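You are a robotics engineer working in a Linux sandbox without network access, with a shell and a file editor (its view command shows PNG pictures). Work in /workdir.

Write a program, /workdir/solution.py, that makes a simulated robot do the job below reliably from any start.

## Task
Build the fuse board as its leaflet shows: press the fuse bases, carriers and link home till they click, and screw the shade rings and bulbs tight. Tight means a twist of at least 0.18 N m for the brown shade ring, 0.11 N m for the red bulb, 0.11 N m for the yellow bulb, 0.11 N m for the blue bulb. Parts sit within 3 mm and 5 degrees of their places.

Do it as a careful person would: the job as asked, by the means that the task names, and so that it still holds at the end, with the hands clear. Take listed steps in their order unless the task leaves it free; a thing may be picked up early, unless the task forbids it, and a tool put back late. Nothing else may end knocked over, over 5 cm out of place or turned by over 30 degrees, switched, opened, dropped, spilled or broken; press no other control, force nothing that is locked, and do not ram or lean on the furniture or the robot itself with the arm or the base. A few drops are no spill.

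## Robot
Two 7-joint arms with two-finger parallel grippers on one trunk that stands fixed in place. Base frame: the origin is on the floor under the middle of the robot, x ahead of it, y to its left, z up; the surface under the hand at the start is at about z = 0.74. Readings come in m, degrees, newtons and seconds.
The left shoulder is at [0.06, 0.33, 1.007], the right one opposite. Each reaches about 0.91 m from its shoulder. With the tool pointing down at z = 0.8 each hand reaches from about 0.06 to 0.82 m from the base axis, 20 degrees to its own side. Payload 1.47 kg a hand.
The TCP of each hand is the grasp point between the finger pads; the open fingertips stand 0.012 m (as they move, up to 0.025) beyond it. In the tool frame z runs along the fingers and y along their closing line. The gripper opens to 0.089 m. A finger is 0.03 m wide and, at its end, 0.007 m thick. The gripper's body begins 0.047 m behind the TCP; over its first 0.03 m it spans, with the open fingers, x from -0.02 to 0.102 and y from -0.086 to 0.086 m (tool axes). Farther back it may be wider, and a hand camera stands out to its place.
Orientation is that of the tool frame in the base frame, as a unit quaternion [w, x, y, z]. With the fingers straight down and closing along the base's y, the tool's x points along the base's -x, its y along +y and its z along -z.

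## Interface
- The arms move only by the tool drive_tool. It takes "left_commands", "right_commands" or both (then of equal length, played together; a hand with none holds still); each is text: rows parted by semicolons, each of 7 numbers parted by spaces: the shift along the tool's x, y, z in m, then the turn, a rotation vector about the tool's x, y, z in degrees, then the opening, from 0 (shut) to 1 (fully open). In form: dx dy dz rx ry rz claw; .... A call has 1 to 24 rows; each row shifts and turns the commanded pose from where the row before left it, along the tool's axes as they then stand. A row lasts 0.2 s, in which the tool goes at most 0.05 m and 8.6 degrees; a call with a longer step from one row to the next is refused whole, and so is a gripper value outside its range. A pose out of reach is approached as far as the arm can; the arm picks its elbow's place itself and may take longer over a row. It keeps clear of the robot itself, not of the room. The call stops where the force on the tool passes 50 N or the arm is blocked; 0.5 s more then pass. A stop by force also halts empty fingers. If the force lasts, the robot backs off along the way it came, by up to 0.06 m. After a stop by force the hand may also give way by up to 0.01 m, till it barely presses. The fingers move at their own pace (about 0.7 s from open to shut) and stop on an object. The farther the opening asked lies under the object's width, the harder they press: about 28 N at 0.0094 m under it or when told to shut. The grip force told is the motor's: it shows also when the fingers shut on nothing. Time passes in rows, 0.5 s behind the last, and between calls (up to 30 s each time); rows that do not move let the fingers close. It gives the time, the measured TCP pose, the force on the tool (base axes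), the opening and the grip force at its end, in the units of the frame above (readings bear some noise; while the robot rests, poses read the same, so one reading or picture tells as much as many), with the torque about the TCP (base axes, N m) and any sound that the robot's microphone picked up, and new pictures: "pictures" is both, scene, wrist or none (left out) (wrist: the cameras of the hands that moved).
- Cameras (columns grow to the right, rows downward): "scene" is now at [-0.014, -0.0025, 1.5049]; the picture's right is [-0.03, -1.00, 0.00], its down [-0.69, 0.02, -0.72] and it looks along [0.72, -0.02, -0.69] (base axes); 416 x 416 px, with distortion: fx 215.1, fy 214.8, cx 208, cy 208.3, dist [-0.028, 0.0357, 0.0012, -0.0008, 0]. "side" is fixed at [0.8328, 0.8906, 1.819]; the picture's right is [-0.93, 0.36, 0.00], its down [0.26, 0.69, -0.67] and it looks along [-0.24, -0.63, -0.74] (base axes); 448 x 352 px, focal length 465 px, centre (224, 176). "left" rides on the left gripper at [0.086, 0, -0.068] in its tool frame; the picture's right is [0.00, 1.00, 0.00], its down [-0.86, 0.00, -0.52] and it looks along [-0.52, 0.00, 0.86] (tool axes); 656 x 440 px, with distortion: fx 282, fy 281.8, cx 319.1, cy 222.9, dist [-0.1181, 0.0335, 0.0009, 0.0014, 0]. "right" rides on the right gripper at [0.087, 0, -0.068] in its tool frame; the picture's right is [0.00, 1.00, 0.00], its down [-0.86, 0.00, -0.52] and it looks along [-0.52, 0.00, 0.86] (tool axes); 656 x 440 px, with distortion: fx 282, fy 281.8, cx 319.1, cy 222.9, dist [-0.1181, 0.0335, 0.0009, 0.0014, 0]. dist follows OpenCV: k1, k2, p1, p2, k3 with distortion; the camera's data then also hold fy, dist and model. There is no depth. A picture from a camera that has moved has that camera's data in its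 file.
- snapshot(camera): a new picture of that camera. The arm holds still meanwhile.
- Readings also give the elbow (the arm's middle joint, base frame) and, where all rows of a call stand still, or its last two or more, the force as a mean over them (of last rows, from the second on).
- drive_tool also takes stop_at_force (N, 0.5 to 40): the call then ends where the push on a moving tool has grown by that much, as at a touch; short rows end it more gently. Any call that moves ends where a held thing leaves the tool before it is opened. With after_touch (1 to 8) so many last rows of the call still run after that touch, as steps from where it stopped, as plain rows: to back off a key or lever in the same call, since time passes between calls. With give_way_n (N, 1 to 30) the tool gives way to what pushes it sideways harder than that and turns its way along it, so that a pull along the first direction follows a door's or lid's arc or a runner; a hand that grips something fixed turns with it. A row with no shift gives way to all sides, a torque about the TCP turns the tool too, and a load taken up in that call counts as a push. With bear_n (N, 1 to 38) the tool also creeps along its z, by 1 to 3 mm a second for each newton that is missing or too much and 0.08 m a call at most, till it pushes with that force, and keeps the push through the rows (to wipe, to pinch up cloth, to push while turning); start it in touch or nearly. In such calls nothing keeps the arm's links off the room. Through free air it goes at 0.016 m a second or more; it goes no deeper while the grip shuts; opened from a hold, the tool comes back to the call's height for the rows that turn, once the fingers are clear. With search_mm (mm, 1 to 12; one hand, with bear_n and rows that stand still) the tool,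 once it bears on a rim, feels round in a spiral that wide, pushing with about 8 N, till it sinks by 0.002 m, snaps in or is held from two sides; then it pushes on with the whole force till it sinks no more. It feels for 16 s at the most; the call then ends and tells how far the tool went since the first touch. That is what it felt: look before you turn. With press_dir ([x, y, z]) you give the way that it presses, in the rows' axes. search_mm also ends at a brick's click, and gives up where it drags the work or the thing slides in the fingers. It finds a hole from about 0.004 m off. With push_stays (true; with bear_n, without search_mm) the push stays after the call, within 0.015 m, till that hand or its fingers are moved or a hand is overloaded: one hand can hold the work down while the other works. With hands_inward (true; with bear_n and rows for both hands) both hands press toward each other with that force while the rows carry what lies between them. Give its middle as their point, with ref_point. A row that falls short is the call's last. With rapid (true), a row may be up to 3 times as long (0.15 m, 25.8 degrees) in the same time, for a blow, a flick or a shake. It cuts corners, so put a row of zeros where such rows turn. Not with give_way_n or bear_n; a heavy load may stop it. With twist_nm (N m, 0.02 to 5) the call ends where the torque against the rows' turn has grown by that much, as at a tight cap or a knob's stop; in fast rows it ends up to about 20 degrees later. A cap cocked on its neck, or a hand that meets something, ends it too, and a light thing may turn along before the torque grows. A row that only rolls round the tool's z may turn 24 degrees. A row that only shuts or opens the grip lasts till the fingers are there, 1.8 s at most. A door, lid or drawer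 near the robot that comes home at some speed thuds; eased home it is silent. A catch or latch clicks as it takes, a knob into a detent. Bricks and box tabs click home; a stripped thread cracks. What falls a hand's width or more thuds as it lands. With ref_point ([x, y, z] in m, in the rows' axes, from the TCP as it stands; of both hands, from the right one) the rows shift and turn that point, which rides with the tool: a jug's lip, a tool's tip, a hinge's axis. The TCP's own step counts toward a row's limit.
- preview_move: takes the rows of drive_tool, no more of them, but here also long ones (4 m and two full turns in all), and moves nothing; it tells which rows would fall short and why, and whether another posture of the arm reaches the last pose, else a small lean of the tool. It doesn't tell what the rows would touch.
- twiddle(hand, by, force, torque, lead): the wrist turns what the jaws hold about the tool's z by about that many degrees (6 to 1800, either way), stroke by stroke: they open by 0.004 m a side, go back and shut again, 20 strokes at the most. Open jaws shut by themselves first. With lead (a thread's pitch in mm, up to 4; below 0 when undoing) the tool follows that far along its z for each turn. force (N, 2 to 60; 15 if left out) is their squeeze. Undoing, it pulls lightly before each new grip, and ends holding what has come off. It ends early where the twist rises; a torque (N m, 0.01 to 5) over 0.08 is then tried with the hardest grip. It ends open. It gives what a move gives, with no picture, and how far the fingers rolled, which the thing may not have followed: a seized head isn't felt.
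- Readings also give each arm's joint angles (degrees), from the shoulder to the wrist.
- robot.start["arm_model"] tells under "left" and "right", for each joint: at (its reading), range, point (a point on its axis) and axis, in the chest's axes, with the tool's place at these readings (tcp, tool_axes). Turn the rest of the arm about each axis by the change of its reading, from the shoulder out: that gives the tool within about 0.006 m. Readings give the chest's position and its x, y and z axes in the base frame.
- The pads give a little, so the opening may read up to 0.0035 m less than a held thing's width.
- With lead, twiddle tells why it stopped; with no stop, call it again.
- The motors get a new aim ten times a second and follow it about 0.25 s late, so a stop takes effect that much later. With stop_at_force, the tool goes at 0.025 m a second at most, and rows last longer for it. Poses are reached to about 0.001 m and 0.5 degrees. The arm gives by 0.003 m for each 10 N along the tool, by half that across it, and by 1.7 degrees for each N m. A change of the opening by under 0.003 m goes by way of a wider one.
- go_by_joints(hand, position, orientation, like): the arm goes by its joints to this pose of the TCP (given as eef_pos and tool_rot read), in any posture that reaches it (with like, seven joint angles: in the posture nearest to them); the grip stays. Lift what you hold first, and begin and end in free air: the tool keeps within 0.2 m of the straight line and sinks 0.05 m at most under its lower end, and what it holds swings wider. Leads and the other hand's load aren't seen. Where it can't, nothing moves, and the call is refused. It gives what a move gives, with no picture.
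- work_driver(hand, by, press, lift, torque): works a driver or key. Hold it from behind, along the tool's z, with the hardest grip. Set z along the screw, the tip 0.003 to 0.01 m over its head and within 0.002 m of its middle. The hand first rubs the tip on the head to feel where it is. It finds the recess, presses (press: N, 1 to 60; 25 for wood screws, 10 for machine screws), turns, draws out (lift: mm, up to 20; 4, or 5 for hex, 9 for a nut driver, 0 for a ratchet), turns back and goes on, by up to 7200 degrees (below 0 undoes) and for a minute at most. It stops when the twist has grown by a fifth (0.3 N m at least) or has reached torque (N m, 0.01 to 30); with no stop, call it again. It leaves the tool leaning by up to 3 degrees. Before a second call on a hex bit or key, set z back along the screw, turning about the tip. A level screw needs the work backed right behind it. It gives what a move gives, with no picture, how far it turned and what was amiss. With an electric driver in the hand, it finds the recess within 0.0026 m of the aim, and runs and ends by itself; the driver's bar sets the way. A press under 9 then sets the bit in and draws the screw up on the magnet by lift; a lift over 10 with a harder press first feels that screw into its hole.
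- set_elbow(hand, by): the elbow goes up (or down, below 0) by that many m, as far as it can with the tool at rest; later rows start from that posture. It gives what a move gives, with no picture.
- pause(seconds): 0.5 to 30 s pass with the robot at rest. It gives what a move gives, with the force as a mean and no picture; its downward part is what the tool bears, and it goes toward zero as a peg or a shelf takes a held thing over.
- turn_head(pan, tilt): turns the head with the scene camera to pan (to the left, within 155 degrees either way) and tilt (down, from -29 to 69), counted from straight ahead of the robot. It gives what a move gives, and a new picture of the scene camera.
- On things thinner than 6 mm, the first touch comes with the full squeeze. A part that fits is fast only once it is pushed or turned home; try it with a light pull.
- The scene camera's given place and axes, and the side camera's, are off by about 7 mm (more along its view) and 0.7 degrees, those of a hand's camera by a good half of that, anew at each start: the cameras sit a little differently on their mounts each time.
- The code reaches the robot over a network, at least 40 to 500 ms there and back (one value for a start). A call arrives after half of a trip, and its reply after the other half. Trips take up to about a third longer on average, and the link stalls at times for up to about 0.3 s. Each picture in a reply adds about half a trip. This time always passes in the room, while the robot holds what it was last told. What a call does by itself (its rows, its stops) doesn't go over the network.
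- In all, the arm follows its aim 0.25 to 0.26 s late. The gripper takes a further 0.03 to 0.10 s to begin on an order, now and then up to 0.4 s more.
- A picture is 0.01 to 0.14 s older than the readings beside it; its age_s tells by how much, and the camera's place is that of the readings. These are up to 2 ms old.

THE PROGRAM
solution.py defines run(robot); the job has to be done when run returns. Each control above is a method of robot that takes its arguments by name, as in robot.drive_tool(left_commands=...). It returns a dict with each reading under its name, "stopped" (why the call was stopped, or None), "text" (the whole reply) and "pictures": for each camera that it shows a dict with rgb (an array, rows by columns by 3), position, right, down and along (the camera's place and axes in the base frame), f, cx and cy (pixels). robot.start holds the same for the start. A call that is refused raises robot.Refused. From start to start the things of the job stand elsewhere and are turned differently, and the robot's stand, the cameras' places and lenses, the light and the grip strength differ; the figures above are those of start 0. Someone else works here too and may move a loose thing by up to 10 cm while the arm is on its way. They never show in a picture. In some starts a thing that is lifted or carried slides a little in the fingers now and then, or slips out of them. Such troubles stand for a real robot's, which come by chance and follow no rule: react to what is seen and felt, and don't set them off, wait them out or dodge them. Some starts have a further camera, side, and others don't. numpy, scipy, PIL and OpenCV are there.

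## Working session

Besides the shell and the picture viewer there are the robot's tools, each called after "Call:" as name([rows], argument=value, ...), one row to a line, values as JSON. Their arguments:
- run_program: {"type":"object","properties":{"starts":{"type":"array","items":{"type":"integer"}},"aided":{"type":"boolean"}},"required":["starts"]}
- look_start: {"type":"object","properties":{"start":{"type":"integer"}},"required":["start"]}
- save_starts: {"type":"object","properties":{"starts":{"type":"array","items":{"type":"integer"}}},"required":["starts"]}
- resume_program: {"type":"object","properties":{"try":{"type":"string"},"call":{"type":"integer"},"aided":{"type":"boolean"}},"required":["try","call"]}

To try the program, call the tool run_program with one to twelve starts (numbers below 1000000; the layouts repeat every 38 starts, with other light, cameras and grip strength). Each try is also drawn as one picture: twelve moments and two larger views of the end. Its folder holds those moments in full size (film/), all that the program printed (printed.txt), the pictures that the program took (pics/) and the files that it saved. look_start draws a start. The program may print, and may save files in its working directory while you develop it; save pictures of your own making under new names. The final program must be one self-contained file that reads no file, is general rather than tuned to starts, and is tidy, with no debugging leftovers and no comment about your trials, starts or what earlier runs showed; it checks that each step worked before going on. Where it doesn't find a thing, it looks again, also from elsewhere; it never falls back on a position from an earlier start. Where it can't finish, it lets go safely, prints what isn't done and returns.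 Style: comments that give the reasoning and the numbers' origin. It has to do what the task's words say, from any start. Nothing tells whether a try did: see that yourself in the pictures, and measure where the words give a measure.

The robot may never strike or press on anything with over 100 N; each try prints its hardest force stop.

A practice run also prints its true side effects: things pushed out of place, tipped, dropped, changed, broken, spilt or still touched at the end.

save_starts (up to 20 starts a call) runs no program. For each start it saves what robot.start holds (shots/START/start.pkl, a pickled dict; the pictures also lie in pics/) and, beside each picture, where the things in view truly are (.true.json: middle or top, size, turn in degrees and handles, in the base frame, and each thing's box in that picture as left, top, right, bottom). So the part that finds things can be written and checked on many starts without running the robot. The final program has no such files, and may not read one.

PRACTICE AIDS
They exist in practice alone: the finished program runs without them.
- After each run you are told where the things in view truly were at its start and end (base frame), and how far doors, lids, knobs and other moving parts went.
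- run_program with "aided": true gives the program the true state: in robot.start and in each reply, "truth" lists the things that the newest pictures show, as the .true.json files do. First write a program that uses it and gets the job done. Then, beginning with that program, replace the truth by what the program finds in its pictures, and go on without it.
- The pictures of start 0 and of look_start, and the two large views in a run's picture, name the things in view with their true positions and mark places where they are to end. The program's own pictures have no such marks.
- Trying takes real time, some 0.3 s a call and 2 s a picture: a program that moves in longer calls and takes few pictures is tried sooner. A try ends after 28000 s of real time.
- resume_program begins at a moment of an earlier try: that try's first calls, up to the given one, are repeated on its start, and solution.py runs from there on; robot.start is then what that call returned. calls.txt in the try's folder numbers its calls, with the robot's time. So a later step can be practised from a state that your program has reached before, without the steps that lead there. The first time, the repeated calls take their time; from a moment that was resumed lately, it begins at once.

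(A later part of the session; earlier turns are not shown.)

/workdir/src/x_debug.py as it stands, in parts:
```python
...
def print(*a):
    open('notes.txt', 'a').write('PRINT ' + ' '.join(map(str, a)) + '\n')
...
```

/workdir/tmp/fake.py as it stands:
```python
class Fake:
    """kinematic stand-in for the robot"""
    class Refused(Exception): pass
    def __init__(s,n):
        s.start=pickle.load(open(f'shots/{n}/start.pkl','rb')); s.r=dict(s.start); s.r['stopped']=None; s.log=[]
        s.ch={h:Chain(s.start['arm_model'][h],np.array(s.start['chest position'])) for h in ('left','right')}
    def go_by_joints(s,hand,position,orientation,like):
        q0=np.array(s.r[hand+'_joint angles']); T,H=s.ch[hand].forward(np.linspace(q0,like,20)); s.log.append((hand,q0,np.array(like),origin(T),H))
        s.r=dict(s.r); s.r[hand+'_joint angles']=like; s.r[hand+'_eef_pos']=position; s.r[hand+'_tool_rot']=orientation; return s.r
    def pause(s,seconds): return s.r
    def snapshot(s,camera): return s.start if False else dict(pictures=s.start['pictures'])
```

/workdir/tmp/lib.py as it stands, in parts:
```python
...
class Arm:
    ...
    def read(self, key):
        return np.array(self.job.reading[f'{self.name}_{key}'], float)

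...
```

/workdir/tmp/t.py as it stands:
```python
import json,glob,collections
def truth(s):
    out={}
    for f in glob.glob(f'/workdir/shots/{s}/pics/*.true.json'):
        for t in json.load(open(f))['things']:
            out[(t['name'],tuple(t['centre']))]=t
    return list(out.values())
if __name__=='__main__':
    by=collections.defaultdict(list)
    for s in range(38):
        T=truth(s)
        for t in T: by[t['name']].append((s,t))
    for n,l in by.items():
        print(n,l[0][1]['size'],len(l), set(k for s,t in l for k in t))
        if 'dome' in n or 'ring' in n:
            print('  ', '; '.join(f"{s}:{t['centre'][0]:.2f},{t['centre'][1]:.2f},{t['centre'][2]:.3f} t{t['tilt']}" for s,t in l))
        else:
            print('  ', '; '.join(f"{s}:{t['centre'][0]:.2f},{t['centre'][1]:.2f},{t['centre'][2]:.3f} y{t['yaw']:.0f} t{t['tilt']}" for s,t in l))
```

```bash
cd /workdir; cat src/m4_view.py
```

```text
# ---------------------------------------------------------------- pictures

def sample(image, pixels, mode=cv2.INTER_LINEAR):
    """The image's values at an array of pixel places of any shape."""
    flat = pixels.reshape(-1, 2).astype(np.float32)
    table = np.resize(flat, (len(flat) // 1000 + 1, 1000, 2))
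    values = cv2.remap(image, table, None, mode, borderMode=cv2.BORDER_REPLICATE)
    return values.reshape((-1,) + image.shape[2:])[:len(flat)].reshape(pixels.shape[:-1] + image.shape[2:])


def hull_of(pixels):
    return cv2.convexHull(np.round(np.clip(pixels, -3000, 3000)).astype(np.int32))


class View:
    """A picture with its camera. A hand camera's place is the tool's reading times the arm's mount."""

    def __init__(self, picture, arm=None):
        self.rgb, self.arm = picture['rgb'], arm
        self.focal = np.array([picture['f'], picture.get('fy', picture['f'])])
        self.centre = np.array([picture['cx'], picture['cy']])
        self.distortion = np.array(picture.get('dist', np.zeros(5)), float)
        self.hidden = np.zeros(self.rgb.shape[:2], np.uint8)
        if arm is None:
            self.fixed = shift(1000 * np.array(picture['position']))
            self.fixed[:3, :3] = np.column_stack([picture['right'], picture['down'], picture['along']])
        else:
            self.tool, self.gap = arm.pose, arm.gap
            self.hide_hand()

    @property
    def camera(self):
        return self.fixed if self.arm is None else self.tool @ self.arm.mount

    def hide_hand(self):
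        """Masks the hand. What lies between the pads is hidden only by the links and the body above them."""
        inner, end = self.gap / 2, tip(self.gap)
        boxes = [(-16, 16, inner - 8, inner + 22, end - 58, end - 38), (-10, 10, inner, inner + 50, end - 80, end - 48),
                 (-20, 37, 0, 55, -60, -46),
                 (-16, 16, inner - 0.3, inner + 8, end - 39, end + 0.5), (-10, 10, inner, inner + 14, end - 45, end - 10)]
        self.hidden[:3] = self.hidden[-3:] = self.hidden[:, :3] = self.hidden[:, -3:] = 1
        for (index, box), side in itertools.product(enumerate(boxes), (1, -1)):
            points = grid(*[np.linspace(box[i], box[i + 1], 4) for i in (0, 2, 4)]) * (1, side, 1)
            mask = np.zeros_like(self.hidden)
            cv2.fillConvexPoly(mask, hull_of(self.project(moved(self.tool, points))), 2 if index > 2 else 1)
            self.hidden |= mask
        self.hidden = cv2.dilate(self.hidden & 1, np.ones((5, 5), np.uint8)) | cv2.dilate(self.hidden & 2, np.ones((5, 5), np.uint8))

    def project(self, points):
        camera = self.camera
        local = (points - origin(camera)) @ camera[:3, :3]
        flat = local[..., :2] / np.maximum(local[..., 2:], 1)
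        k1, k2, p1, p2, _ = self.distortion
        r2 = np.minimum(dot(flat, flat), 4)[..., None]
        skew = (flat @ (p2, p1))[..., None]
        return (flat * (1 + k1 * r2 + k2 * r2 ** 2 + 2 * skew) + r2 * (p2, p1)) * self.focal + self.centre

    def sees(self, points):
        hidden = sample(self.hidden, self.project(points), cv2.INTER_NEAREST)
        between = self.arm is not None and abs((points - origin(self.tool)) @ self.tool[:3, 1]) < self.gap / 2 + 0.7
        return (hidden == 0) | (hidden == 2) & between

    def backdrop(self, bench):
        """For each pixel, the surface of the bare bench that it would show, and that surface's height."""
        rows, columns = self.hidden.shape
        lens = np.array([[self.focal[0], 0, self.centre[0]], [0, self.focal[1], self.centre[1]], [0, 0, 1]])
        pixels = grid(np.arange(0.5, rows, 2), np.arange(0.5, columns, 2))[:, None, ::-1]
        flat = cv2.undistortPointsIter(pixels, lens, self.distortion, None, None, (cv2.TERM_CRITERIA_COUNT, 12, 0))
        camera = bench.to_board @ self.camera
        rays = np.c_[flat[:, 0], np.ones(len(flat))] @ camera[:3, :3].T
        slopes = np.float32(rays[:, 1::-1] / np.maximum(-rays[:, 2:], 0.01)).reshape(rows // 2, columns // 2, 2)
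        surface, height = np.zeros(slopes.shape[:2], np.uint8), np.zeros(slopes.shape[:2], np.int8)
        for z in range(int(TABLE_TOP), 48, 3):  # from the bottom up, so that the highest hit stays
            cells = slopes * np.float32(camera[2, 3] - z) + np.float32(camera[1::-1, 3] - bench.LOW[::-1] - 0.5)
            hit = cv2.remap(bench.heights[0], cells, None, cv2.INTER_NEAREST, borderValue=TABLE_TOP) >= z - 1
            surface[hit], height[hit] = cv2.remap(bench.surfaces, cells, None, cv2.INTER_NEAREST)[hit], z
        surface[cv2.morphologyEx(surface, cv2.MORPH_GRADIENT, np.ones((3, 3), np.uint8)) > 0] = UNKNOWN
        return (cv2.resize(plan, (columns, rows), interpolation=cv2.INTER_NEAREST) for plan in (surface, height))

    def classify(self, bench):
        """Sorts the pixels by colour. Ratios of the channels do not change with shading, and taking them
        against the table's removes the camera's cast; the limits lie midway between the measured classes."""
        surface, self.floor = self.backdrop(bench)
        surface[self.hidden > 0] = UNKNOWN
        red, green, blue = np.moveaxis(np.log(cv2.GaussianBlur(self.rgb, (0, 0), 0.8) + np.float32(8)), -1, 0)
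        colour = np.dstack([red - green, blue - green, green])
        as_table = (colour - (surface == MAT)[..., None] * np.float32(MAT_COLOUR))[::4, ::4]
        known = np.isin(surface, (TABLE, MAT))[::4, ::4]
        if known.sum() > 300:
            self.arm.table_colour = np.median(as_table[known], 0)
        local = np.zeros_like(as_table) + self.arm.table_colour
        for limit in (0.8, 0.3):  # the light is uneven, so follow the bare surface over some 30 pixels
            weight = np.float32(known & np.all(abs(as_table - local) < (0.06, 0.05, limit), 2))[..., None]
            local += cv2.GaussianBlur(weight * (as_table - local), (0, 0), 7) / (cv2.GaussianBlur(weight, (0, 0), 7)[..., None] + 0.02)
        warm, cold, bright = np.moveaxis(colour - cv2.resize(local, surface.shape[::-1]), -1, 0)
        white = cold - warm
        rules = [(self.hidden > 0, UNSURE), (warm > 0.6, RED), ((cold < -0.45) & (warm < 0.25), YELLOW), (cold > 0.3, BLUE),
                 (warm < -0.25, BARE), ((warm > 0.25) & (cold < -0.15), BARE), (bright < -0.95, DARK),
                 ((white < -0.1) & np.isin(surface, (BOARD, WOOD)), BARE), (bright < -0.55, GREY), (white < -0.13, UNSURE),
                 ((surface == MAT) | (white > 0.05), LIGHT), ((surface == TABLE) & (bright > 0.18), LIGHT),
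                 ((surface == TABLE) & (white < 0.03) & (bright > -0.2), BEIGE)]
        self.labels = np.select(*zip(*rules), UNSURE).astype(np.uint8)
        self.plain = (surface != UNKNOWN) & ((surface != BOARD) | (self.floor == 0))  # where nothing but a part has a part's colour

    def render(self, shape, pose):
        """A picture of the shape's colours, 0 where it is not."""
        points = moved(pose, shape.skin)
        depth = length(points - origin(self.camera))
        size = int(1.5 * self.focal[0] / depth.min()) + 1
        order = np.argsort(-depth)
        pixels = self.project(points[order])[:, None] + grid(range(size), range(size)) + 1 - size / 2
        x, y = np.clip(pixels, 0, np.array(self.hidden.shape[::-1]) - 1).astype(int).T
        picture = np.zeros_like(self.hidden)
        picture[y.T, x.T] = shape.skin_colours[order, None]
        return picture

    def edge_support(self, poses, edges):
        """For each of many poses, how far the picture has edges (of the right direction) near the shape's."""
        dy, dx = np.gradient(cv2.GaussianBlur(np.float32(self.rgb), (0, 0), 0.8), axis=(0, 1))
        tensor = cv2.GaussianBlur(np.dstack([dot(dx, dx), dot(dx, dy), dot(dy, dy)]), (0, 0), 1.2)
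        support = []
        for batch in np.array_split(poses, len(poses) // 500 + 1):
            points = moved(batch, edges[:, :3])
            pixels, seen = self.project(points), self.sees(points)
            x, y = np.moveaxis(unit(self.project(moved(batch, edges[:, :3] + edges[:, 3:6])) - pixels), -1, 0)
            xx, xy, yy = np.moveaxis(sample(tensor, pixels), -1, 0)
            across = (xx - yy) * (y * y - x * x) - 4 * xy * x * y  # squared slope across the edge, less that along it
            support.append(np.sum(seen * across / (xx + yy + 30), 1) / (seen.sum(1) + 15))
        return np.concatenate(support)

    def match(self, edges, radius, lines=False):
        """Looks across each edge point, `radius` pixels either way, for the strongest step in colour (or
        bright line). Returns how its pixel moves with the point, how far off it lies, and its strength."""
        points, pixels = edges[:, :3], self.project(edges[:, :3])
        slopes = (self.project(points[:, None] + 0.1 * np.eye(3)) - pixels[:, None]) / 0.1
        along = unit(np.sum(edges[:, 3:6, None] * slopes, 1))
        across = along[:, ::-1] * (-1, 1)
        steps = np.arange(-radius - 2, radius + 2.1, 0.5)
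        places = pixels[:, None] + steps[:, None] * across[:, None]
        strips = places + np.array([-1, 0, 1])[:, None, None, None] * along[:, None]
        profile = sample(self.rgb, strips).mean(0)
        profile = (profile[:, :-2] + 2 * profile[:, 1:-1] + profile[:, 2:]) / 4
        if lines:
            grey = profile[..., 1:].mean(2)
            strength = np.maximum(grey[:, 3:-3] - np.maximum(grey[:, :-6], grey[:, 6:]), 0)
        else:
            strength = length(profile[:, 4:-2] - profile[:, 2:-4])
        steps = steps[4:-4]
        peaks = (strength[:, 1:-1] >= strength[:, :-2]) & (strength[:, 1:-1] > strength[:, 2:])
        best = np.argmax(peaks * strength[:, 1:-1] * np.exp(-(steps[1:-1] / radius) ** 2), 1)
        rows = np.arange(len(edges))
        a, b, c = (strength[rows, best + i] for i in range(3))
        offset = steps[best + 1] + 0.25 * np.clip((a - c) / np.minimum(a - 2 * b + c, -1e-6), -2, 2)
        return np.sum(slopes * across[:, None], 2), offset, b * peaks[rows, best]


def solve_robustly(rows, offsets, scale, prior, back):
    """Least squares that discounts outliers beyond `scale` pixels. `prior` holds the inverse spreads
    of the unknowns, and `back` the step that would lead to their expected values."""
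    step = np.zeros(rows.shape[1])
    for softness in (4, 2, 1, 1):
        weights = 1 / (1 + ((offsets - rows @ step) / (scale * softness)) ** 2)
        normal = (rows.T * weights) @ rows + np.diag(prior ** 2)
        step = np.linalg.solve(normal, (rows.T * weights) @ offsets + prior ** 2 * back)
    return step, offsets - rows @ step


def spot_board(view, centre, reach, cell):
    """Slides a colour sketch of the board over the picture, redrawn as if seen from above at the
    board's height. Returns how well it matches (up to 1) and the board's pose."""
    def spread(half_x, half_y):
        xs, ys = np.arange(-half_x, half_x + 1, cell), np.arange(-half_y, half_y + 1, cell)
        return grid(xs, ys, [0]).reshape(len(xs), len(ys), 3)

    ground, patch = spread(135 + reach, 200 + reach) + centre, spread(135, 200)
    rgb = np.log(sample(view.rgb, view.project(ground)) + np.float32(8))
    tint = (rgb[..., [0, 2]] - rgb[..., [1]]) * view.sees(ground)[..., None]
    best = -1, None
    for yaw in np.arange(-24, 25, 2):
        x, y, _ = np.moveaxis(moved(turn(Z, -yaw), patch), -1, 0)
        sketch = np.where(((abs(x) < 100) & (abs(y) < 155))[..., None], (0.55, -0.5), (-0.45, -0.15))
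        for column, tab in zip(COLUMNS.values(), ((1.3, 0), (0.15, -1.4), (-0.6, 0.6))):
            sketch[(abs(x - TAB_ROW) < 6) & (abs(y - column) < 14)] = tab
            sketch[np.hypot(x - LAMP_ROW, y - column) < 24] = 0.2, -0.1
        scores = cv2.matchTemplate(tint.astype(np.float32), sketch.astype(np.float32), cv2.TM_CCOEFF_NORMED)
        at = np.unravel_index(scores.argmax(), scores.shape)
        if scores[at] > best[0]:
            best = scores[at], shift(ground[at] - patch[0, 0]) @ turn(Z, yaw)
    return best


PRINTED_LINES = np.vstack([rectangle((FUSE_ROW, y, 0), *half, 8) for y, half in
                           zip(COLUMNS.values(), ((42.7, 19.75), (34.65, 16.26), (27.67, 13.14)))])
BOARD_EDGES = np.vstack([rectangle((0, 0, 0), 100, 155, 10)] +
                        [rectangle((TAB_ROW, y, 0), 6.2, 14.2, 5) for y in COLUMNS.values()])


def fit_board(views, board, radii, terrain, arms=()):
    """Fits the board's pose, and the camera mounts of the given arms, to the board's print and rim.
    Returns the pose and the share of the edge points that then lie within 0.7 pixels."""
    for radius in radii:
        rows, offsets, tried = [], [], 0
        for view, (edges, lines) in itertools.product(views, ((PRINTED_LINES, True), (BOARD_EDGES, False))):
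            edges = carried(board, edges)
            edges = edges[view.sees(edges[:, :3]) & in_sight(view, edges[:, :3], terrain)]
            if len(edges) < 5:
                continue
            slopes, offset, strength = view.match(edges, radius, lines)
            row = np.zeros((len(edges), 4 + 6 * len(arms)))
            row[:, :3], row[:, 3] = slopes, np.radians(np.cross(edges[:, :3] - origin(board), slopes)[:, 2])
            if view.arm in arms:
                at, camera = 4 + 6 * arms.index(view.arm), view.camera
                row[:, at:at + 3] = -slopes @ camera[:3, :3]
                row[:, at + 3:at + 6] = -np.radians(np.cross(edges[:, :3] - origin(camera), slopes) @ camera[:3, :3])
            rows.append(row[strength > 5])
            offsets.append(offset[strength > 5])
            tried += len(edges)
        if tried < 40:
            return board, 0.0
        prior = np.array([0.1, 0.1, 0.5 if arms else 1e3, 1] + [0.5, 0.5, 0.5, 2, 2, 2] * len(arms))
        step, rest = solve_robustly(np.vstack(rows), np.concatenate(offsets), max(radius / 6, 0.35), prior, 0)
        board = shift(step[:3]) @ board @ turn(Z, step[3])
        for arm, change in zip(arms, step[4:].reshape(-1, 6)):
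            arm.mount = arm.mount @ shift(change[:3]) @ turn(change[3:])
    return board, np.sum(abs(rest) < 0.7) / tried


def carried(pose, edges):
    return np.hstack([moved(pose, edges[:, :3]), edges[:, 3:6] @ pose[:3, :3].T])


def in_sight(view, points, terrain):
    """Which points have nothing of the terrain between them and the camera."""
    rays = points[:, None] + unit(origin(view.camera) - points)[:, None] * np.arange(4, 130, 4)[:, None]
    return terrain.above(rays, 0).min(1) > -1
```

```bash
cd /workdir; cat src/m5_find.py; cat tmp/p3.py; tail -30 runs/024_start13/replies.txt | cut -c1-260
```

```text
# ---------------------------------------------------------------- finding parts

# How much a pixel's label (columns) speaks for a surface of some colour (rows) being there.
# The shaded sides of a light part may look just like the beige table.
LIKENESS = np.array([[0, 0, 0, 0, 0, 0, 0, 0, 0],
                     [0, 1, -0.6, 0.4, -0.2, 0, -0.2, -2, -0.5],
                     [0, 0, 1, 0.8, -0.6, 0, -0.6, -2, -2],
                     [0, 0.8, 0.3, 1, -0.3, -0.3, -0.3, -1.5, -0.5],
                     [0, -0.4, -0.4, -0.3, 1, -1, -1, -2, -2],
                     [0, -0.4, -0.4, -0.3, -1, 1, -1, -2, -2],
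                     [0, -0.4, -0.4, -0.3, -1, -1, 1, -2, -2]], np.float32)


class Part:
    """A part that has been found. `home` is set once it sits on the board, `fast` once it has clicked
    or is tight, `doubtful` when it may no longer be where `pose` says, and `unmoved` once such a doubt proved idle."""

    def __init__(self, kind, pose, quality=0.0):
        self.kind, self.pose, self.quality = kind, pose, quality
        self.home, self.fast, self.doubtful, self.unmoved = None, False, False, False


class Votes:
    """For each 3 mm cell of a box in the board's frame, how far the pictures agree on a part's colour there."""
    CELL = 3.0

    def __init__(self, views, box, bench):
        axes = [np.arange(box[i], box[i + 1], self.CELL) for i in (0, 2, 4)]
        self.frame = inv(bench.to_board) @ shift(box[0::2])
        self.size = np.array([len(axis) for axis in axes])
        self.volumes = {colour: np.zeros(self.size, np.float32) for colour in (LIGHT, DARK, RED, YELLOW, BLUE)}
        likeness = np.hstack([np.minimum(LIKENESS, 0), LIKENESS])
        for layer, z in enumerate(axes[2]):
            points = moved(inv(bench.to_board), grid(*axes[:2], [z]))
            counts = np.zeros((len(points), 18), np.float32)
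            for view in views:
                near = np.flatnonzero(length(points - origin(view.camera)) < 450)
                if len(near):
                    planes = np.dstack([view.labels + np.uint8(9) * view.plain, view.floor.view(np.uint8), view.hidden])
                    code, floor, hidden = sample(planes, view.project(points[near]), cv2.INTER_NEAREST).T
                    counts[near, code] += (hidden == 0) & (floor.view(np.int8) < z + 3)
            buried = bench.above(points, 0) < -2
            for colour, volume in self.volumes.items():
                mean = counts @ likeness[colour] / (counts.sum(1) + 1)
                volume[..., layer] = np.where(buried, -1, np.maximum(mean, -1)).reshape(self.size[:2])

    def score(self, kind, poses):
        """High where the part lies in cells of its colour and is surrounded by others."""
        def mean(points):
            cells = moved(inv(self.frame) @ poses, points) / self.CELL
            return ndimage.map_coordinates(self.volumes[kind.shape.colour], cells.T, order=1, cval=-1).mean(0)
        return mean(kind.shape.core) - 0.4 * mean(kind.shape.shell) - 0.2 * kind.oddness(poses)

    def blobs(self, colour):
        """The biggest patches of a colour, seen from above."""
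        mass = ndimage.uniform_filter(np.maximum(self.volumes[colour], 0).sum(2), 3)
        patches, count = ndimage.label(ndimage.binary_fill_holes(mass > 0.7))
        order = np.argsort(-ndimage.sum(mass, patches, np.arange(count) + 1))
        return [ndimage.binary_dilation(patches == index + 1, iterations=4)[..., None] for index in order[:5]]

    def clear(self, part):
        """Takes a found part out of the vote, with the cells above it that its outlines enclose."""
        cells = np.round(moved(inv(self.frame) @ part.pose, part.kind.shape.skin) / self.CELL).astype(int)
        cells = cells[np.all((cells >= 0) & (cells < self.size), 1)]
        footprint = np.zeros(self.size[:2], bool)
        footprint[cells[:, 0], cells[:, 1]] = True
        footprint = ndimage.binary_dilation(ndimage.binary_fill_holes(footprint))
        for volume in self.volumes.values():
            volume[footprint] = np.minimum(volume[footprint], -0.3)

    def guesses(self, kind, count, random, region):
        """Tries the shape at every likely place in every way that it can lie, and polishes the best."""
        shape, volume = kind.shape, np.pad(self.volumes[kind.shape.colour], 18, constant_values=-1)
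        blurred = ndimage.uniform_filter(np.maximum(volume, 0), 15 if kind.stage in (2, 3) else 5)
        blurred = (blurred[18:-18, 18:-18, 18:-18] * region)[::2, ::2, ::2]
        likely = np.argsort(-blurred.ravel())[:min(6000, np.sum(blurred > 0.3 * blurred.max()))]
        seeds = 2 * np.array(np.unravel_index(likely, blurred.shape)).T
        if not len(seeds):
            return []
        strides = np.array(volume.strides) // volume.itemsize
        starts, found = (seeds + 18) @ strides, []
        for rest, odd in zip(kind.rests, kind.oddness(kind.rests)):
            offsets = np.round(moved(rest, np.vstack([shape.core, shape.shell])) / self.CELL).astype(int) @ strides
            few = np.argpartition(-volume.take(offsets[:12, None] + starts).sum(0), min(60, len(starts) - 1))[:60]
            values = volume.take(offsets[:, None] + starts[few])
            scores = values[:70].mean(0) - 0.4 * values[70:].mean(0) - 0.2 * odd
            found += [(scores[i], seeds[few[i]], rest) for i in np.argsort(-scores)[:12 if shape.round else 4]]
        found.sort(key=lambda entry: -entry[0])
        poses = self.frame @ np.array([shift(self.CELL * seed) @ rest for _, seed, rest in found])
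        guesses = []
        while len(poses) and len(guesses) < count:
            pose = poses[0]
            same_place = length(origin(poses) - origin(pose)) < 16
            crowded = sum(length(origin(other) - origin(pose)) < 25 for other in guesses) >= (1 if shape.round else 3)
            poses = poses[~(same_place & (crowded | (difference(kind, poses, pose)[1] < 25)))]
            for spread in (3, 2.5, 2, 1.5, 1, 0.7):
                steps = random.normal(0, spread, (2, 80, 3))
                trials = pose @ shift(steps[0]) @ turn(steps[1], 2.5)
                best = np.argsort(-self.score(kind, trials))[:6]
                pose = pose @ shift(steps[0, best].mean(0)) @ turn(steps[1, best].mean(0), 2.5)
            guesses.append(pose)
        return guesses


def difference(kind, poses, pose):
    """Distance and angle between poses of a part, leaving out turns that make no difference to it."""
    relative = inv(pose) @ poses
    yaw = np.degrees(np.arccos(np.minimum(abs(relative[..., 1, 1]), 1)))
    return length(origin(relative)), np.maximum(lean(relative), 0 if kind.shape.round else yaw)


def sits_over(kind, pose, home, rise):
    """Whether a part stands on the axis of a home, at most `rise` above it."""
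    x, y, z = origin(pose - home)
    return np.hypot(x, y) < 2.5 and -2.5 < z < rise and difference(kind, pose, home)[1] < 6


def good_views(views, shape, pose, terrain, count=6):
    """The nearest pictures that show most of the part."""
    points = moved(pose, shape.core)
    shown = np.array([np.mean(view.sees(points) & in_sight(view, points, terrain)) for view in views])
    cost = np.array([length(origin(view.camera) - origin(pose)) for view in views]) / np.maximum(shown, 0.01)
    return [views[i] for i in np.argsort(cost)[:count] if shown[i] > 0.4 and cost[i] < 750]


def seen_edges(shape, pose, view, terrain):
    edges = carried(pose, shape.outline(moved(inv(pose), origin(view.camera)[None])[0]))
    return edges[view.sees(edges[:, :3]) & in_sight(view, edges[:, :3], terrain)]


def nudged(pose, axes, steps):
    """The pose shifted along, and turned about, the given axes; a step is 3 lengths and 3 angles."""
    return shift(steps[..., :3] @ axes.T) @ turn_about(origin(pose), steps[..., 3:] @ axes.T) @ pose


def fit_part(shape, pose, views, terrain, radii, spreads=(10,) * 3 + (15,) * 3, axes=np.eye(3)):
    """Pulls the shape's edges onto the pictures' edges. `spreads` tell how far the pose may be off, in mm
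    along and degrees about the given axes. Returns the pose and the share of edge points that agree."""
    total, share = np.zeros(6), 0.0
    for radius in radii:
        rows, offsets, tried = [], [], 0
        for view in views:
            edges = seen_edges(shape, pose, view, terrain)
            if len(edges):
                slopes, offset, strength = view.match(edges, radius)
                row = np.hstack([slopes @ axes, np.radians(np.cross(edges[:, :3] - origin(pose), slopes)) @ axes])
                rows.append(row[strength > 4])
                offsets.append(offset[strength > 4])
                tried += len(edges)
        if tried < 12:
            return pose, 0.0
        step, rest = solve_robustly(np.vstack(rows), np.concatenate(offsets), max(radius / 5, 0.4), 1 / np.array(spreads), -total)
        pose, total, share = nudged(pose, axes, step), total + step, np.sum(abs(rest) < 0.8) / tried
    return pose, share


def relocate(shape, expected, view, terrain, reach, spreads, axes=np.eye(3), margin=0.06):
    """Finds a part in one close picture. It is most likely within `spreads` of the expected pose, but all
    poses within `reach` are tried; one of those has to score more, by `margin` and the more the farther it is.
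    Returns the pose and its score (up to 1)."""
    def score(pose):  # strong edges count more, and so do those that would show a shift
        edges = seen_edges(shape, pose, view, terrain)
        if len(edges) < 8:
            return 0.0
        slopes, offset, strength = view.match(edges, 3)
        weights = length(unit(slopes) @ axes * (reach[:3] > 0)) + 0.1
        return np.sum(weights * np.minimum(strength / 16, 1) * np.exp(-(offset / 1.1) ** 2)) / (weights.sum() + 3)

    reach, stride = np.array(reach), np.repeat((1.5, 3.5), 3)
    steps = stride * grid(*[np.arange(-n, n + 1) for n in np.round(reach / stride)])
    edges = shape.outline(moved(inv(expected), origin(view.camera)[None])[0])
    rough = view.edge_support(nudged(expected, axes, steps), edges)
    fits = [fit_part(shape, expected, [view], terrain, (5, 4, 3, 2, 2), spreads, axes)[0]]
    for _ in range(5):
        step = steps[rough.argmax()]
        rough[abs((steps - step) / stride).max(1) < 2.5] = -1
        fits.append(fit_part(shape, nudged(expected, axes, step), [view], terrain, (5, 4, 3, 2, 2), np.maximum(spreads, reach / 4), axes)[0])
    scores = np.array([score(pose) for pose in fits])
    best = np.argmax(scores - np.r_[0, margin * (1 + length(origin(fits[1:] - expected)) / 16)])
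    return fits[best], scores[best]


def colour_match(shape, pose, views, terrain):
    """How well the part's colours agree with the pictures (up to 1), and how much of its colour spills round it."""
    agreement, spill = [[0]], [[0]]
    for view in views:
        picture = view.render(shape, pose)
        core, edge, ring = (cv2.morphologyEx(picture, way, np.ones((size, size), np.uint8)) > 0
                            for way, size in ((cv2.MORPH_ERODE, 3), (cv2.MORPH_DILATE, 3), (cv2.MORPH_DILATE, 9)))
        core &= (view.hidden == 0) & (view.floor < (terrain.to_board @ pose)[2, 3] + 5)
        likeness = LIKENESS[picture[core], view.labels[core]]
        agreement.append(np.minimum(likeness, np.where(view.plain[core], 1, 0.3)))
        spill.append(view.labels[ring & ~edge & view.plain] == shape.colour)
    return np.concatenate(agreement).mean(), np.concatenate(spill).mean()


def examine(kind, guess, views, bench, tilt=15.0):
    """Fits a guess to the pictures and rates it by its edges and colours and by how it rests on the bench."""
    shape, views = kind.shape, good_views(views, kind.shape, guess, bench)
    if len(views) < 2:
        return Part(kind, guess)
    pose, share = fit_part(shape, guess, views, bench, (7, 5, 4, 3, 2, 2), (10, 10, 10, tilt, tilt, 15))
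    agreement, spill = colour_match(shape, pose, views, bench)
    clearance = np.percentile(bench.above(moved(pose, shape.skin[::3]), -2), 0.1)
    resting = np.interp(clearance, (-9, -3, 2.5, 6), (0, 1, 1, 0.75))
    if any(sits_over(kind, bench.to_board @ pose, home, kind.entry + 2) for home in kind.homes):
        resting = 1
    wobbly = kind.stage == 4 and 2 < lean(pose) < 50  # a bulb stands straight or lies
    usual = 0.75 if wobbly else 1.05 if tilt < 1 else 1 - 0.2 * kind.oddness(pose)
    part = Part(kind, pose, share * np.interp(agreement, (-0.3, 0.3, 1), (0, 0.85, 1)) * (1 - spill) * resting * usual)
    part.info = np.array([share, agreement, spill, clearance, len(views)])
    return part


def best_posture(part, views, bench):
    """A part's outline may be much the same when it lies another way, so try those ways too."""
    kind, pose = part.kind, part.pose
    middle = moved(pose, np.array([GLOBE if kind.stage == 4 else (0, 0, 0)]))[0]
    level = shift(middle) @ upright(pose[:3, 2]) @ shift(-middle) @ pose
    if kind.stage == 4:
        others = turn_about(middle, unit(circle(1, 0, 6)[:, :3]), np.full(6, 77.0)) @ level if lean(pose) > 30 else []
    else:
        others = [pose @ turn(Y, angle) for angle in ((90, 180, 270), (-30, 30), (180,), (180,))[kind.stage]]
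    parts = [examine(kind, level, views, bench, 0.02)] + [examine(kind, other, views, bench) for other in [level, *others]]
    best = max([part, *parts], key=lambda part: part.quality)
    return best_posture(best, views, bench) if best.quality > part.quality + 0.08 else best


def search(kinds, views, box, bench, known):
    """Finds parts of the given kinds (a kind may be listed several times) in a box of the board's frame.
    Bulky kinds go first and only sure fits are taken at first, as a small shape also fits inside a big part."""
    if not kinds:
        return []
    votes, random = Votes(views, np.array(box), bench), np.random.default_rng(0)
    kinds, found = sorted(kinds, key=lambda kind: (kind.shape.colour == DARK, -kind.shape.cells.astype(bool).sum())), []
    for part in known:
        votes.clear(part)
    for limit, count in ((0.62, 3), (0.55, 8), (0.45, 4)):
        for kind in list(kinds):
            groups = [votes.guesses(kind, count, random, region) for region in (votes.blobs(kind.shape.colour) if count == 4 else [1])]
            if count == 8:  # colours tell little on the holders, so parts that have begun to go in are tried outright
                groups.append([inv(bench.to_board) @ shift(z * Z) @ home for home in kind.homes for z in np.arange(2, kind.entry, 5)])
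            parts = []
            for guesses in groups:
                fits = [examine(kind, guess, views, bench) for guess in guesses]
                fits = [part for part in fits if all(length(origin(part.pose - other.pose)) > 15 for other in known + found)]
                parts += [best_posture(part, views, bench) for part in sorted(fits, key=lambda part: part.quality)[-1:] if part.quality > 0.1]
            best = max(parts, key=lambda part: part.quality, default=None)
            if best and best.quality > limit:
                kinds.remove(kind)
                found.append(best)
                votes.clear(best)
    return found

exec(open('tmp/lib.py').read()); exec(open('tmp/ld.py').read()); exec(open('tmp/fake.py').read())
K=kit(); KN={k.name:k for k in K}
def setup(run,s,n):
    D=pickle.load(open(f'runs/{run}_start{s}/state{n}.pk','rb')); parts=[]
    for name,pose,q,h,fast,*m in D['parts']:
        p=Part(KN[name],pose,q); p.home=None if h is None else p.kind.homes[h]; p.fast=fast; parts.append(p)
    job=types.SimpleNamespace(reading=Fake(s).start); arms=[Arm(job,"left"),Arm(job,"right")]; job.other=lambda a:arms[1-arms.index(a)]
    return D['board'],parts,arms
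def chain(arms,p,board,h,ter):
    txt=''; p=Part(p.kind,p.pose)
    for it in range(5):
        m=plan_move(arms,p,board,h,ter)
        if not m: return txt+f' NONE(l{lean(p.pose):.0f} {origin(inv(board)@p.pose).round()})'
        txt+=f" {m.arm.name[0]}{m.grip[0][1]:.0f}/{180-lean(p.pose@m.approach):.0f}>{180-lean(m.grip[0][0]):.0f}/{m.cost:.1f}"; p.pose=m.target
        if m.home is not None: break
    return txt
if __name__=='__main__' and sys.argv[1:2]==['x']:
    for n in (145,2184):
        board,parts,arms=setup('023',5,n); p=[q for q in parts if q.kind.name=='neutral link'][0]; ter=Terrain(board,[q for q in parts if q is not p])
        print(origin(inv(board)@p.pose),p.pose[:3,:3].round(2)); c=pick_costs(arms,p,ter)[0].min(-1); g=p.kind.grips
        for w in np.unique(g['width']): print(w,(g['width']==w).sum(),np.isfinite(c[:,g['width']==w]).sum(1),c[:,g['width']==w].min(1))
        print(chain(arms,p,board,p.kind.homes[0],ter))
203 go_by_joints {'hand': 'left'} time_s: 382.8
204 pause {'seconds': 0.5} time_s: 384.1
205 snapshot {'camera': 'left'} taken
206 go_by_joints {'hand': 'left'} time_s: 393.6
207 go_by_joints {'hand': 'left'} time_s: 395.9
208 drive_tool {} time_s: 397.1 | right joints allow a turn about the tool's z of: [210.0, -210.0]
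      way [-0.13 -0.23 -0.29] n 1 err [0.03 0.13 0.29] [-0.05 -0.25 -0.01] F [ 0.3 -0.6  0.1] T [ 0.   -0.03  0.01] gap 81.9
209 go_by_joints {'hand': 'right'} time_s: 399.2
210 go_by_joints {'hand': 'right'} time_s: 401.2
211 pause {'seconds': 0.5} time_s: 402.6
212 snapshot {'camera': 'right'} taken
213 drive_tool {} time_s: 404.3 | right joints allow a turn about the tool's z of: [80.0, -310.0]
      way [ 7.83 -0.56 -6.09] n 1 err [ 0.07  0.06 -0.31] [ 0.16  0.06 -0.11] F [-0.2  0.7 -0.2] T [-0.03  0.01  0.03] gap 81.9
214 drive_tool {'stop_at_force': 6} time_s: 407.2 | right joints allow a turn about the tool's z of: [100.0, -310.0]
      way [ 32.31   0.19 -23.17] n 1 err [0.79 0.21 0.87] [ 0.11  0.06 -0.27] F [-0.1  0.1  0. ] T [ 0.01 -0.01 -0.02] gap 81.9
215 drive_tool {} time_s: 408.6 | right joints allow a turn about the tool's z of: [100.0, -310.0]
      way [-0.79 -0.21 -0.87] n 1 err [0.79 0.21 0.87] [ 0.11  0.06 -0.27] F [ 0.7 -0.6  0.2] T [0.02 0.   0.03] gap 66.0
216 drive_tool {'stop_at_force': 10} time_s: 410.8 | right joints allow a turn about the tool's z of: [100.0, -300.0]
      way [-0.79 -0.21 29.13] n 1 err [0.29 0.81 0.27] [ 0.11  0.06 -0.27] F [ 0.8 -0.3 -0.5] T [-0.01  0.01 -0.05] gap 66.0
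217 go_by_joints {'hand': 'right'} time_s: 415.0
218 pause {'seconds': 0.5} time_s: 416.3
219 snapshot {'camera': 'right'} taken
220 drive_tool {'stop_at_force': 4} time_s: 419.1 | right joints allow a turn about the tool's z of: [230.0, -150.0]
      way [  0.1   -0.06 -25.31] n 1 err [ 0.6  -0.04 -0.29] [0.   0.2  0.21] F [ 0.5  0.8 -0.9] T [-0.02 -0.01 -0.02] gap 66.0
221 drive_tool {'stop_at_force': 2.5} time_s: 421.6 | right joints allow a turn about the tool's z of: [230.0, -160.0] | stopped in row 9 (right hand): the force on the tool changed by as much as was asked; the commanded pose now lies on the row's line, as far
      way [ -0.6    0.04 -24.71] n 1 err [ 0.1  -0.64 20.71] [-0.09  0.1   0.14] F [-0.5 -0.1 -0.1] T [ 0.   -0.02  0.  ] gap 66.0
222 drive_tool {} time_s: 422.9 | right joints allow a turn about the tool's z of: [230.0, -160.0]
      way [0. 0. 0.] n 1 err [ 0.1 -0.8  0.1] [-0.  0.  0.] F [-1.4  0.1  0.1] T [-0.01  0.   -0.02] gap 73.2
223 drive_tool {} time_s: 424.7 | right joints allow a turn about the tool's z of: [230.0, -150.0]
      way [ 0.04 17.88 46.69] n 1 err [-0.54  0.32 -0.69] [-0.  0.  0.] F [-0.6 -0.6  0.6] T [ 0.    0.01 -0.01] gap 73.2
```

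```bash
cd /workdir; cat tmp/fake.py tmp/ld.py; ls runs/024_start13 | head -50; python - <<'E'
import json,glob
print(open('runs/024_start13/calls.txt').read()[-600:])
E
```

```text
class Fake:
    """kinematic stand-in for the robot"""
    class Refused(Exception): pass
    def __init__(s,n):
        s.start=pickle.load(open(f'shots/{n}/start.pkl','rb')); s.r=dict(s.start); s.r['stopped']=None; s.log=[]
        s.ch={h:Chain(s.start['arm_model'][h],np.array(s.start['chest position'])) for h in ('left','right')}
    def go_by_joints(s,hand,position,orientation,like):
        q0=np.array(s.r[hand+'_joint angles']); T,H=s.ch[hand].forward(np.linspace(q0,like,20)); s.log.append((hand,q0,np.array(like),origin(T),H))
        s.r=dict(s.r); s.r[hand+'_joint angles']=like; s.r[hand+'_eef_pos']=position; s.r[hand+'_tool_rot']=orientation; return s.r
    def pause(s,seconds): return s.r
    def snapshot(s,camera): return s.start if False else dict(pictures=s.start['pictures'])
import pickle,time,sys,types
np.set_printoptions(suppress=True,precision=2,linewidth=170)
def load_views(f):
    D=pickle.load(open(f,'rb')); arms={h:types.SimpleNamespace(name=h,mount=m) for h,m in D['mounts'].items()}; V=[]
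    for d in D['views']:
        a=arms[d['hand']]; a.pose=d['tool']; a.gap=d['gap']; p=dict(d['pic']); p['rgb']=cv2.imdecode(p['png'],1); V.append(View(p,a))
    return D['board'],V
def mosaic(ims,nc,f='tmp/a.png',w=None):
    ims=[np.ascontiguousarray(i[...,::-1]) for i in ims]
    if w: ims=[cv2.resize(i,(w,w*i.shape[0]//i.shape[1]),interpolation=cv2.INTER_AREA) for i in ims]
    while len(ims)%nc: ims.append(ims[0]*0)
    cv2.imwrite(f,np.vstack([np.hstack(ims[i:i+nc]) for i in range(0,len(ims),nc)]))
PAL=np.array([[60,60,60],[255,255,255],[120,0,160],[150,150,200],[255,0,0],[255,220,0],[0,80,255],[0,110,60],[150,120,70]],np.uint8)
sys.path.insert(0,'/workdir/tmp')
from t import truth
def match_truth(part,T):
    c=[t for t in T if t['name'].endswith(part.kind.name)]
    t=min(c,key=lambda t:length(1000*np.array(t['centre'])-origin(part.pose)))
    return origin(part.pose)-1000*np.array(t['centre']), lean(part.pose), t['tilt']
def crop(v,shape,pose,half=55,z=3,labels=False,draw=True):
    c=np.round(v.project(origin(pose))).astype(int); src=PAL[v.labels] if labels else v.rgb
    M=np.float32([[z,0,z*(half-c[0])+(z-1)/2],[0,z,z*(half-c[1])+(z-1)/2]]); im=cv2.warpAffine(src,M,(2*half*z,2*half*z),flags=cv2.INTER_NEAREST if labels else cv2.INTER_CUBIC)
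    if draw:
        e=carried(pose,shape.outline(moved(inv(pose),origin(v.camera)[None])[0])); sl,off,st=v.match(e,2)
        for p,o,k in zip(v.project(e[:,:3]),off,st):
            q=M@np.r_[p,1]; cv2.circle(im,(int(round(q[0])),int(round(q[1]))),1,(0,255,0) if abs(o)<0.8 and k>4 else (255,0,255),-1)
    return im
def kind_of(t,K):
    return next(k for k in K if t['name'].endswith(k.name))
def true_pose(t): return shift(1000*np.array(t['centre']))@turn(Z,t['yaw'])
def load_v(run,n):
    import glob
    d=pickle.load(open(glob.glob(f'/workdir/runs/{run}*/v{n}.pk')[0],'rb'))
    a=types.SimpleNamespace(name=d['hand'],mount=d['mount'],pose=d['tool'],gap=d['gap'],table_colour=d['colour']); p=dict(d['pic']); p['rgb']=cv2.imdecode(p['png'],1)
    v=View(p,a); v.d=d; return v
def zoom(v,shape,pose,half=110,z=2,radius=2,labels=False):
    c=np.round(v.project(origin(pose))).astype(int); src=PAL[v.labels] if labels else v.rgb
    M=np.float32([[z,0,z*(half-c[0])+(z-1)/2],[0,z,z*(half*.7-c[1])+(z-1)/2]]); im=cv2.warpAffine(src,M,(int(2*half*z),int(1.4*half*z)),flags=cv2.INTER_NEAREST if labels else cv2.INTER_CUBIC)
    e=carried(pose,shape.outline(moved(inv(pose),origin(v.camera)[None])[0])); e=e[v.sees(e[:,:3])]
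    if len(e):
        sl,off,st=v.match(e,radius)
        for p,o,k in zip(v.project(e[:,:3]),off,st):
            q=M@np.r_[p,1]; cv2.circle(im,(int(round(q[0])),int(round(q[1]))),1,(0,255,0) if abs(o)<0.8 and k>4 else (255,0,255),-1)
    return im
calls.txt
film
film.png
notes.txt
pics
printed.txt
replies.txt
solution.py
state100.pk
state122.pk
state144.pk
state162.pk
state184.pk
state205.pk
state223.pk
state80.pk
v100.pk
v105.pk
v114.pk
v12.pk
v122.pk
v126.pk
v135.pk
v144.pk
v149.pk
v15.pk
v158.pk
v167.pk
v175.pk
v18.pk
v184.pk
v188.pk
v196.pk
v205.pk
v212.pk
v219.pk
v22.pk
v25.pk
v28.pk
v31.pk
v34.pk
v37.pk
v40.pk
v43.pk
v46.pk
v49.pk
v52.pk
v55.pk
v59.pk
v62.pk
ive_tool
198 373.1 s drive_tool
199 375.9 s drive_tool
200 377.6 s drive_tool
201 379.3 s drive_tool
202 381.1 s go_by_joints
203 382.8 s go_by_joints
204 384.1 s pause
205 384.4 s snapshot
206 393.6 s go_by_joints
207 395.9 s go_by_joints
208 397.1 s drive_tool
209 399.2 s go_by_joints
210 401.2 s go_by_joints
211 402.6 s pause
212 402.9 s snapshot
213 404.3 s drive_tool
214 407.2 s drive_tool
215 408.6 s drive_tool
216 410.8 s drive_tool
217 415.0 s go_by_joints
218 416.3 s pause
219 416.6 s snapshot
220 419.1 s drive_tool
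221 421.6 s drive_tool
222 422.9 s drive_tool
223 424.7 s drive_tool
```

```bash
cd /workdir; for s in 1 2 4 8 9 11; do echo == $s; grep -B4 -A3 -E "Trying again|HEARD|STOP|REFUSED|press_home|left out" runs/024_start$s/notes.txt | cut -c1-170; done
```

```text
== 1
186 board 0.85 [0.06 0.07 0.  ] 0.13
186 seat 0.53 [ 0.   -0.01 -0.22] 0.11
186 move large fuse carrier left 14.00 0.00 0.00 False 0.02 0.00
192 confirm 0.06 (0.95 0.74)
PRINT Trying again: the large fuse carrier is not where it was
204 found large fuse carrier 0.79 [384.82 -30.69 755.62] 32.37
204 move large fuse carrier left 14.00 32.37 0.00 False 0.88 0.00
210 confirm 0.70 (0.74 0.42)
213 gap 0.00
215 REFUSED go_by_joints it found no way there; nothing moved
220 grip 0.56 [ 0.47 -0.07 -0.3 ] [ 0.    0.56 -0.03]
222 lowered [-0.51 -0.5   8.89] [ 0.6 -1.6 -1.1]
223 pressed 18 [538.1 110.3 849.8] True [-0.1  0.7  0.2]
== 2
103 seat 0.76 [-0.01 -0.06  0.66] 0.40
103 move medium fuse base left 70.00 0.00 0.00 False 0.01 0.00
109 confirm 0.68 (0.54 0.10)
112 gap 0.10
PRINT Trying again: the medium fuse base slipped out of the fingers
114 STOP go_by_joints stopped (left hand): the held thing left the tool; the commanded pose is now the measured one
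PRINT One picture left out: the left arm did not get through
123 found medium fuse base 0.76 [535.65 227.12 765.38] 0.00
123 move medium fuse base left 70.00 0.00 0.00 False 0.01 0.00
127 confirm 0.81 (0.19 0.10)
== 4
80 found shade ring 0.78 [ 620.05 -357.18  757.75] 0.00
80 move large fuse base left 40.00 0.00 0.00 False 0.04 0.00
84 confirm 0.89 (0.27 0.22)
87 gap -10.00
PRINT Trying again: the fingers did not get hold of the large fuse base
101 found large fuse base 0.67 [495.52 313.46 767.13] 3.22
101 move large fuse base left 40.00 3.22 0.00 False 0.05 0.00
105 confirm 0.75 (0.45 0.28)
--
253 board 0.70 [-0.14 -0.16  0.  ] -0.07
253 seat 0.72 [-0.   -0.02  1.36] 0.11
258 pressed 18 [538.2  22.7 858.2] False [-0.5 -0.4  1.2]
259 pressed 30 [538.5  22.9 858.2] False [0.3 0.5 1.1]
259 press_home medium fuse base False [ 0.47  0.05 -7.45]
260 move small fuse carrier left 52.00 5.96 100.00 True 10.70 0.00
264 confirm 0.61 (0.08 0.20)
267 gap 0.10
--
670 seat 0.52 [-0.    0.    0.74] 0.03
670 move yellow bulb right 44.00 10.00 10.00 False 0.17 0.00
676 confirm 0.60 (0.40 0.09)
679 gap 0.20
681 REFUSED go_by_joints it found no way there; nothing moved
686 grip 0.59 [0.58 0.25 0.34] [-0.11 -0.99  0.02]
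688 lowered [-0.22 -0.3   0.41] [-0.3 -1.2  0.8]
689 start 10 False -0.01 [-1.9 -1.   1.2]
== 8
101 seat 0.71 [-0.03 -0.02  0.49] 0.49
101 move medium fuse base left 70.00 0.00 0.00 False 0.01 0.00
106 confirm 0.73 (0.20 0.06)
109 gap 0.00
PRINT Trying again: the medium fuse base slipped out of the fingers
111 STOP go_by_joints stopped (left hand): the held thing left the tool; the commanded pose is now the measured one
PRINT One picture left out: the left arm did not get through
120 found medium fuse base 0.73 [527.26 217.44 765.7 ] 0.00
120 move medium fuse base left 70.00 0.00 0.00 False 0.01 0.00
124 confirm 0.74 (0.19 0.11)
--
237 grip 0.61 [-0.05  0.04 -1.87] [-0.   -6.73  0.02]
240 grip 0.64 [ 0.01  0.03 -0.01] [-0.01  0.13  0.02]
241 lowered [ 0.01 -0.2  18.18] [-0.8  0.   0.4]
242 searched [-1.09  1.6   7.08] False
243 HEARD heard: pop
243 pressed 18 [534.7  23.6 851. ] False [ 0.6 -0.2 -0.4]
244 pressed 30 [536.2  23.4 847.8] True [ 3.  -0.7 -1.6]
249 board 0.77 [-0.21  0.25  0.  ] -0.05
249 seat 0.71 [-0.01  0.01  0.36] 0.11
254 pressed 18 [538.2  23.  858.4] False [0.7 0.8 1.8]
255 pressed 30 [538.5  22.9 858.3] False [-0.1  0.9  1.1]
255 press_home medium fuse base False [ 0.38 -0.13 -7.8 ]
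256 move small fuse carrier left 14.00 0.00 0.00 False 0.01 0.00
260 confirm 0.76 (0.60 0.31)
263 gap 0.40
--
353 seat 0.56 [-0.01 -0.05  0.16] 0.22
353 move shade ring right 50.00 10.00 10.00 False 1.94 0.00
358 confirm 0.47 (0.45 0.15)
361 gap -10.30
PRINT Trying again: the fingers did not get hold of the shade ring
375 found shade ring 0.85 [ 555.05 -242.86  758.42] 0.00
375 move shade ring right 50.00 10.00 10.00 False 1.91 0.00
379 confirm 0.52 (0.24 0.20)
== 9
283 pressed 18 [ 538.6 -113.9  842. ] True [-0.4 -0.6  1.3]
291 board 0.70 [-0.08 -0.15  0.  ] 0.01
291 seat 0.57 [0.03 0.11 0.47] 0.49
291 move lamp dome left 57.20 20.34 0.00 False 0.34 0.00
PRINT Trying again: no clear way for the left arm
294 move lamp dome left 57.20 20.34 0.00 False 0.40 0.00
PRINT Trying again: no clear way for the left arm
295 move lamp dome left 57.20 20.34 0.00 False 0.45 0.00
PRINT Trying again: no clear way for the left arm
296 move lamp dome left 57.20 20.34 0.00 False 0.45 0.00
PRINT Trying again: no clear way for the left arm
297 move lamp dome left 57.20 20.34 0.00 False 0.45 0.00
PRINT Trying again: no clear way for the left arm
298 move lamp dome left 57.20 20.34 0.00 False 0.45 0.00
PRINT Trying again: no clear way for the left arm
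299 move lamp dome left 57.20 20.34 0.00 False 0.54 0.00
PRINT Trying again: no clear way for the left arm
300 move lamp dome left 57.20 20.34 0.00 False 0.54 0.00
PRINT Trying again: no clear way for the left arm
301 move lamp dome right 57.20 10.72 10.00 False 0.73 0.00
305 confirm 0.11 (1.37 0.03)
PRINT Trying again: the lamp dome is not where it was
317 found lamp dome 0.63 [ 382.37 -227.01  752.84] 0.00
317 move lamp dome left 57.20 0.00 0.00 False 0.00 0.00
323 confirm 0.73 (0.29 0.24)
== 11
179 board 0.72 [-0.23  0.1   0.  ] -0.02
179 seat 0.53 [ 0.   -0.01 -0.09] 0.09
179 move large fuse carrier left 14.00 12.69 0.00 False 0.15 0.00
185 confirm 0.22 (0.57 0.29)
PRINT Trying again: the large fuse carrier is not where it was
197 found large fuse carrier 0.59 [662.65 224.1  768.68] 34.16
197 move large fuse carrier left 53.30 14.16 20.00 False 1.93 0.00
201 confirm 0.69 (0.66 0.53)
```

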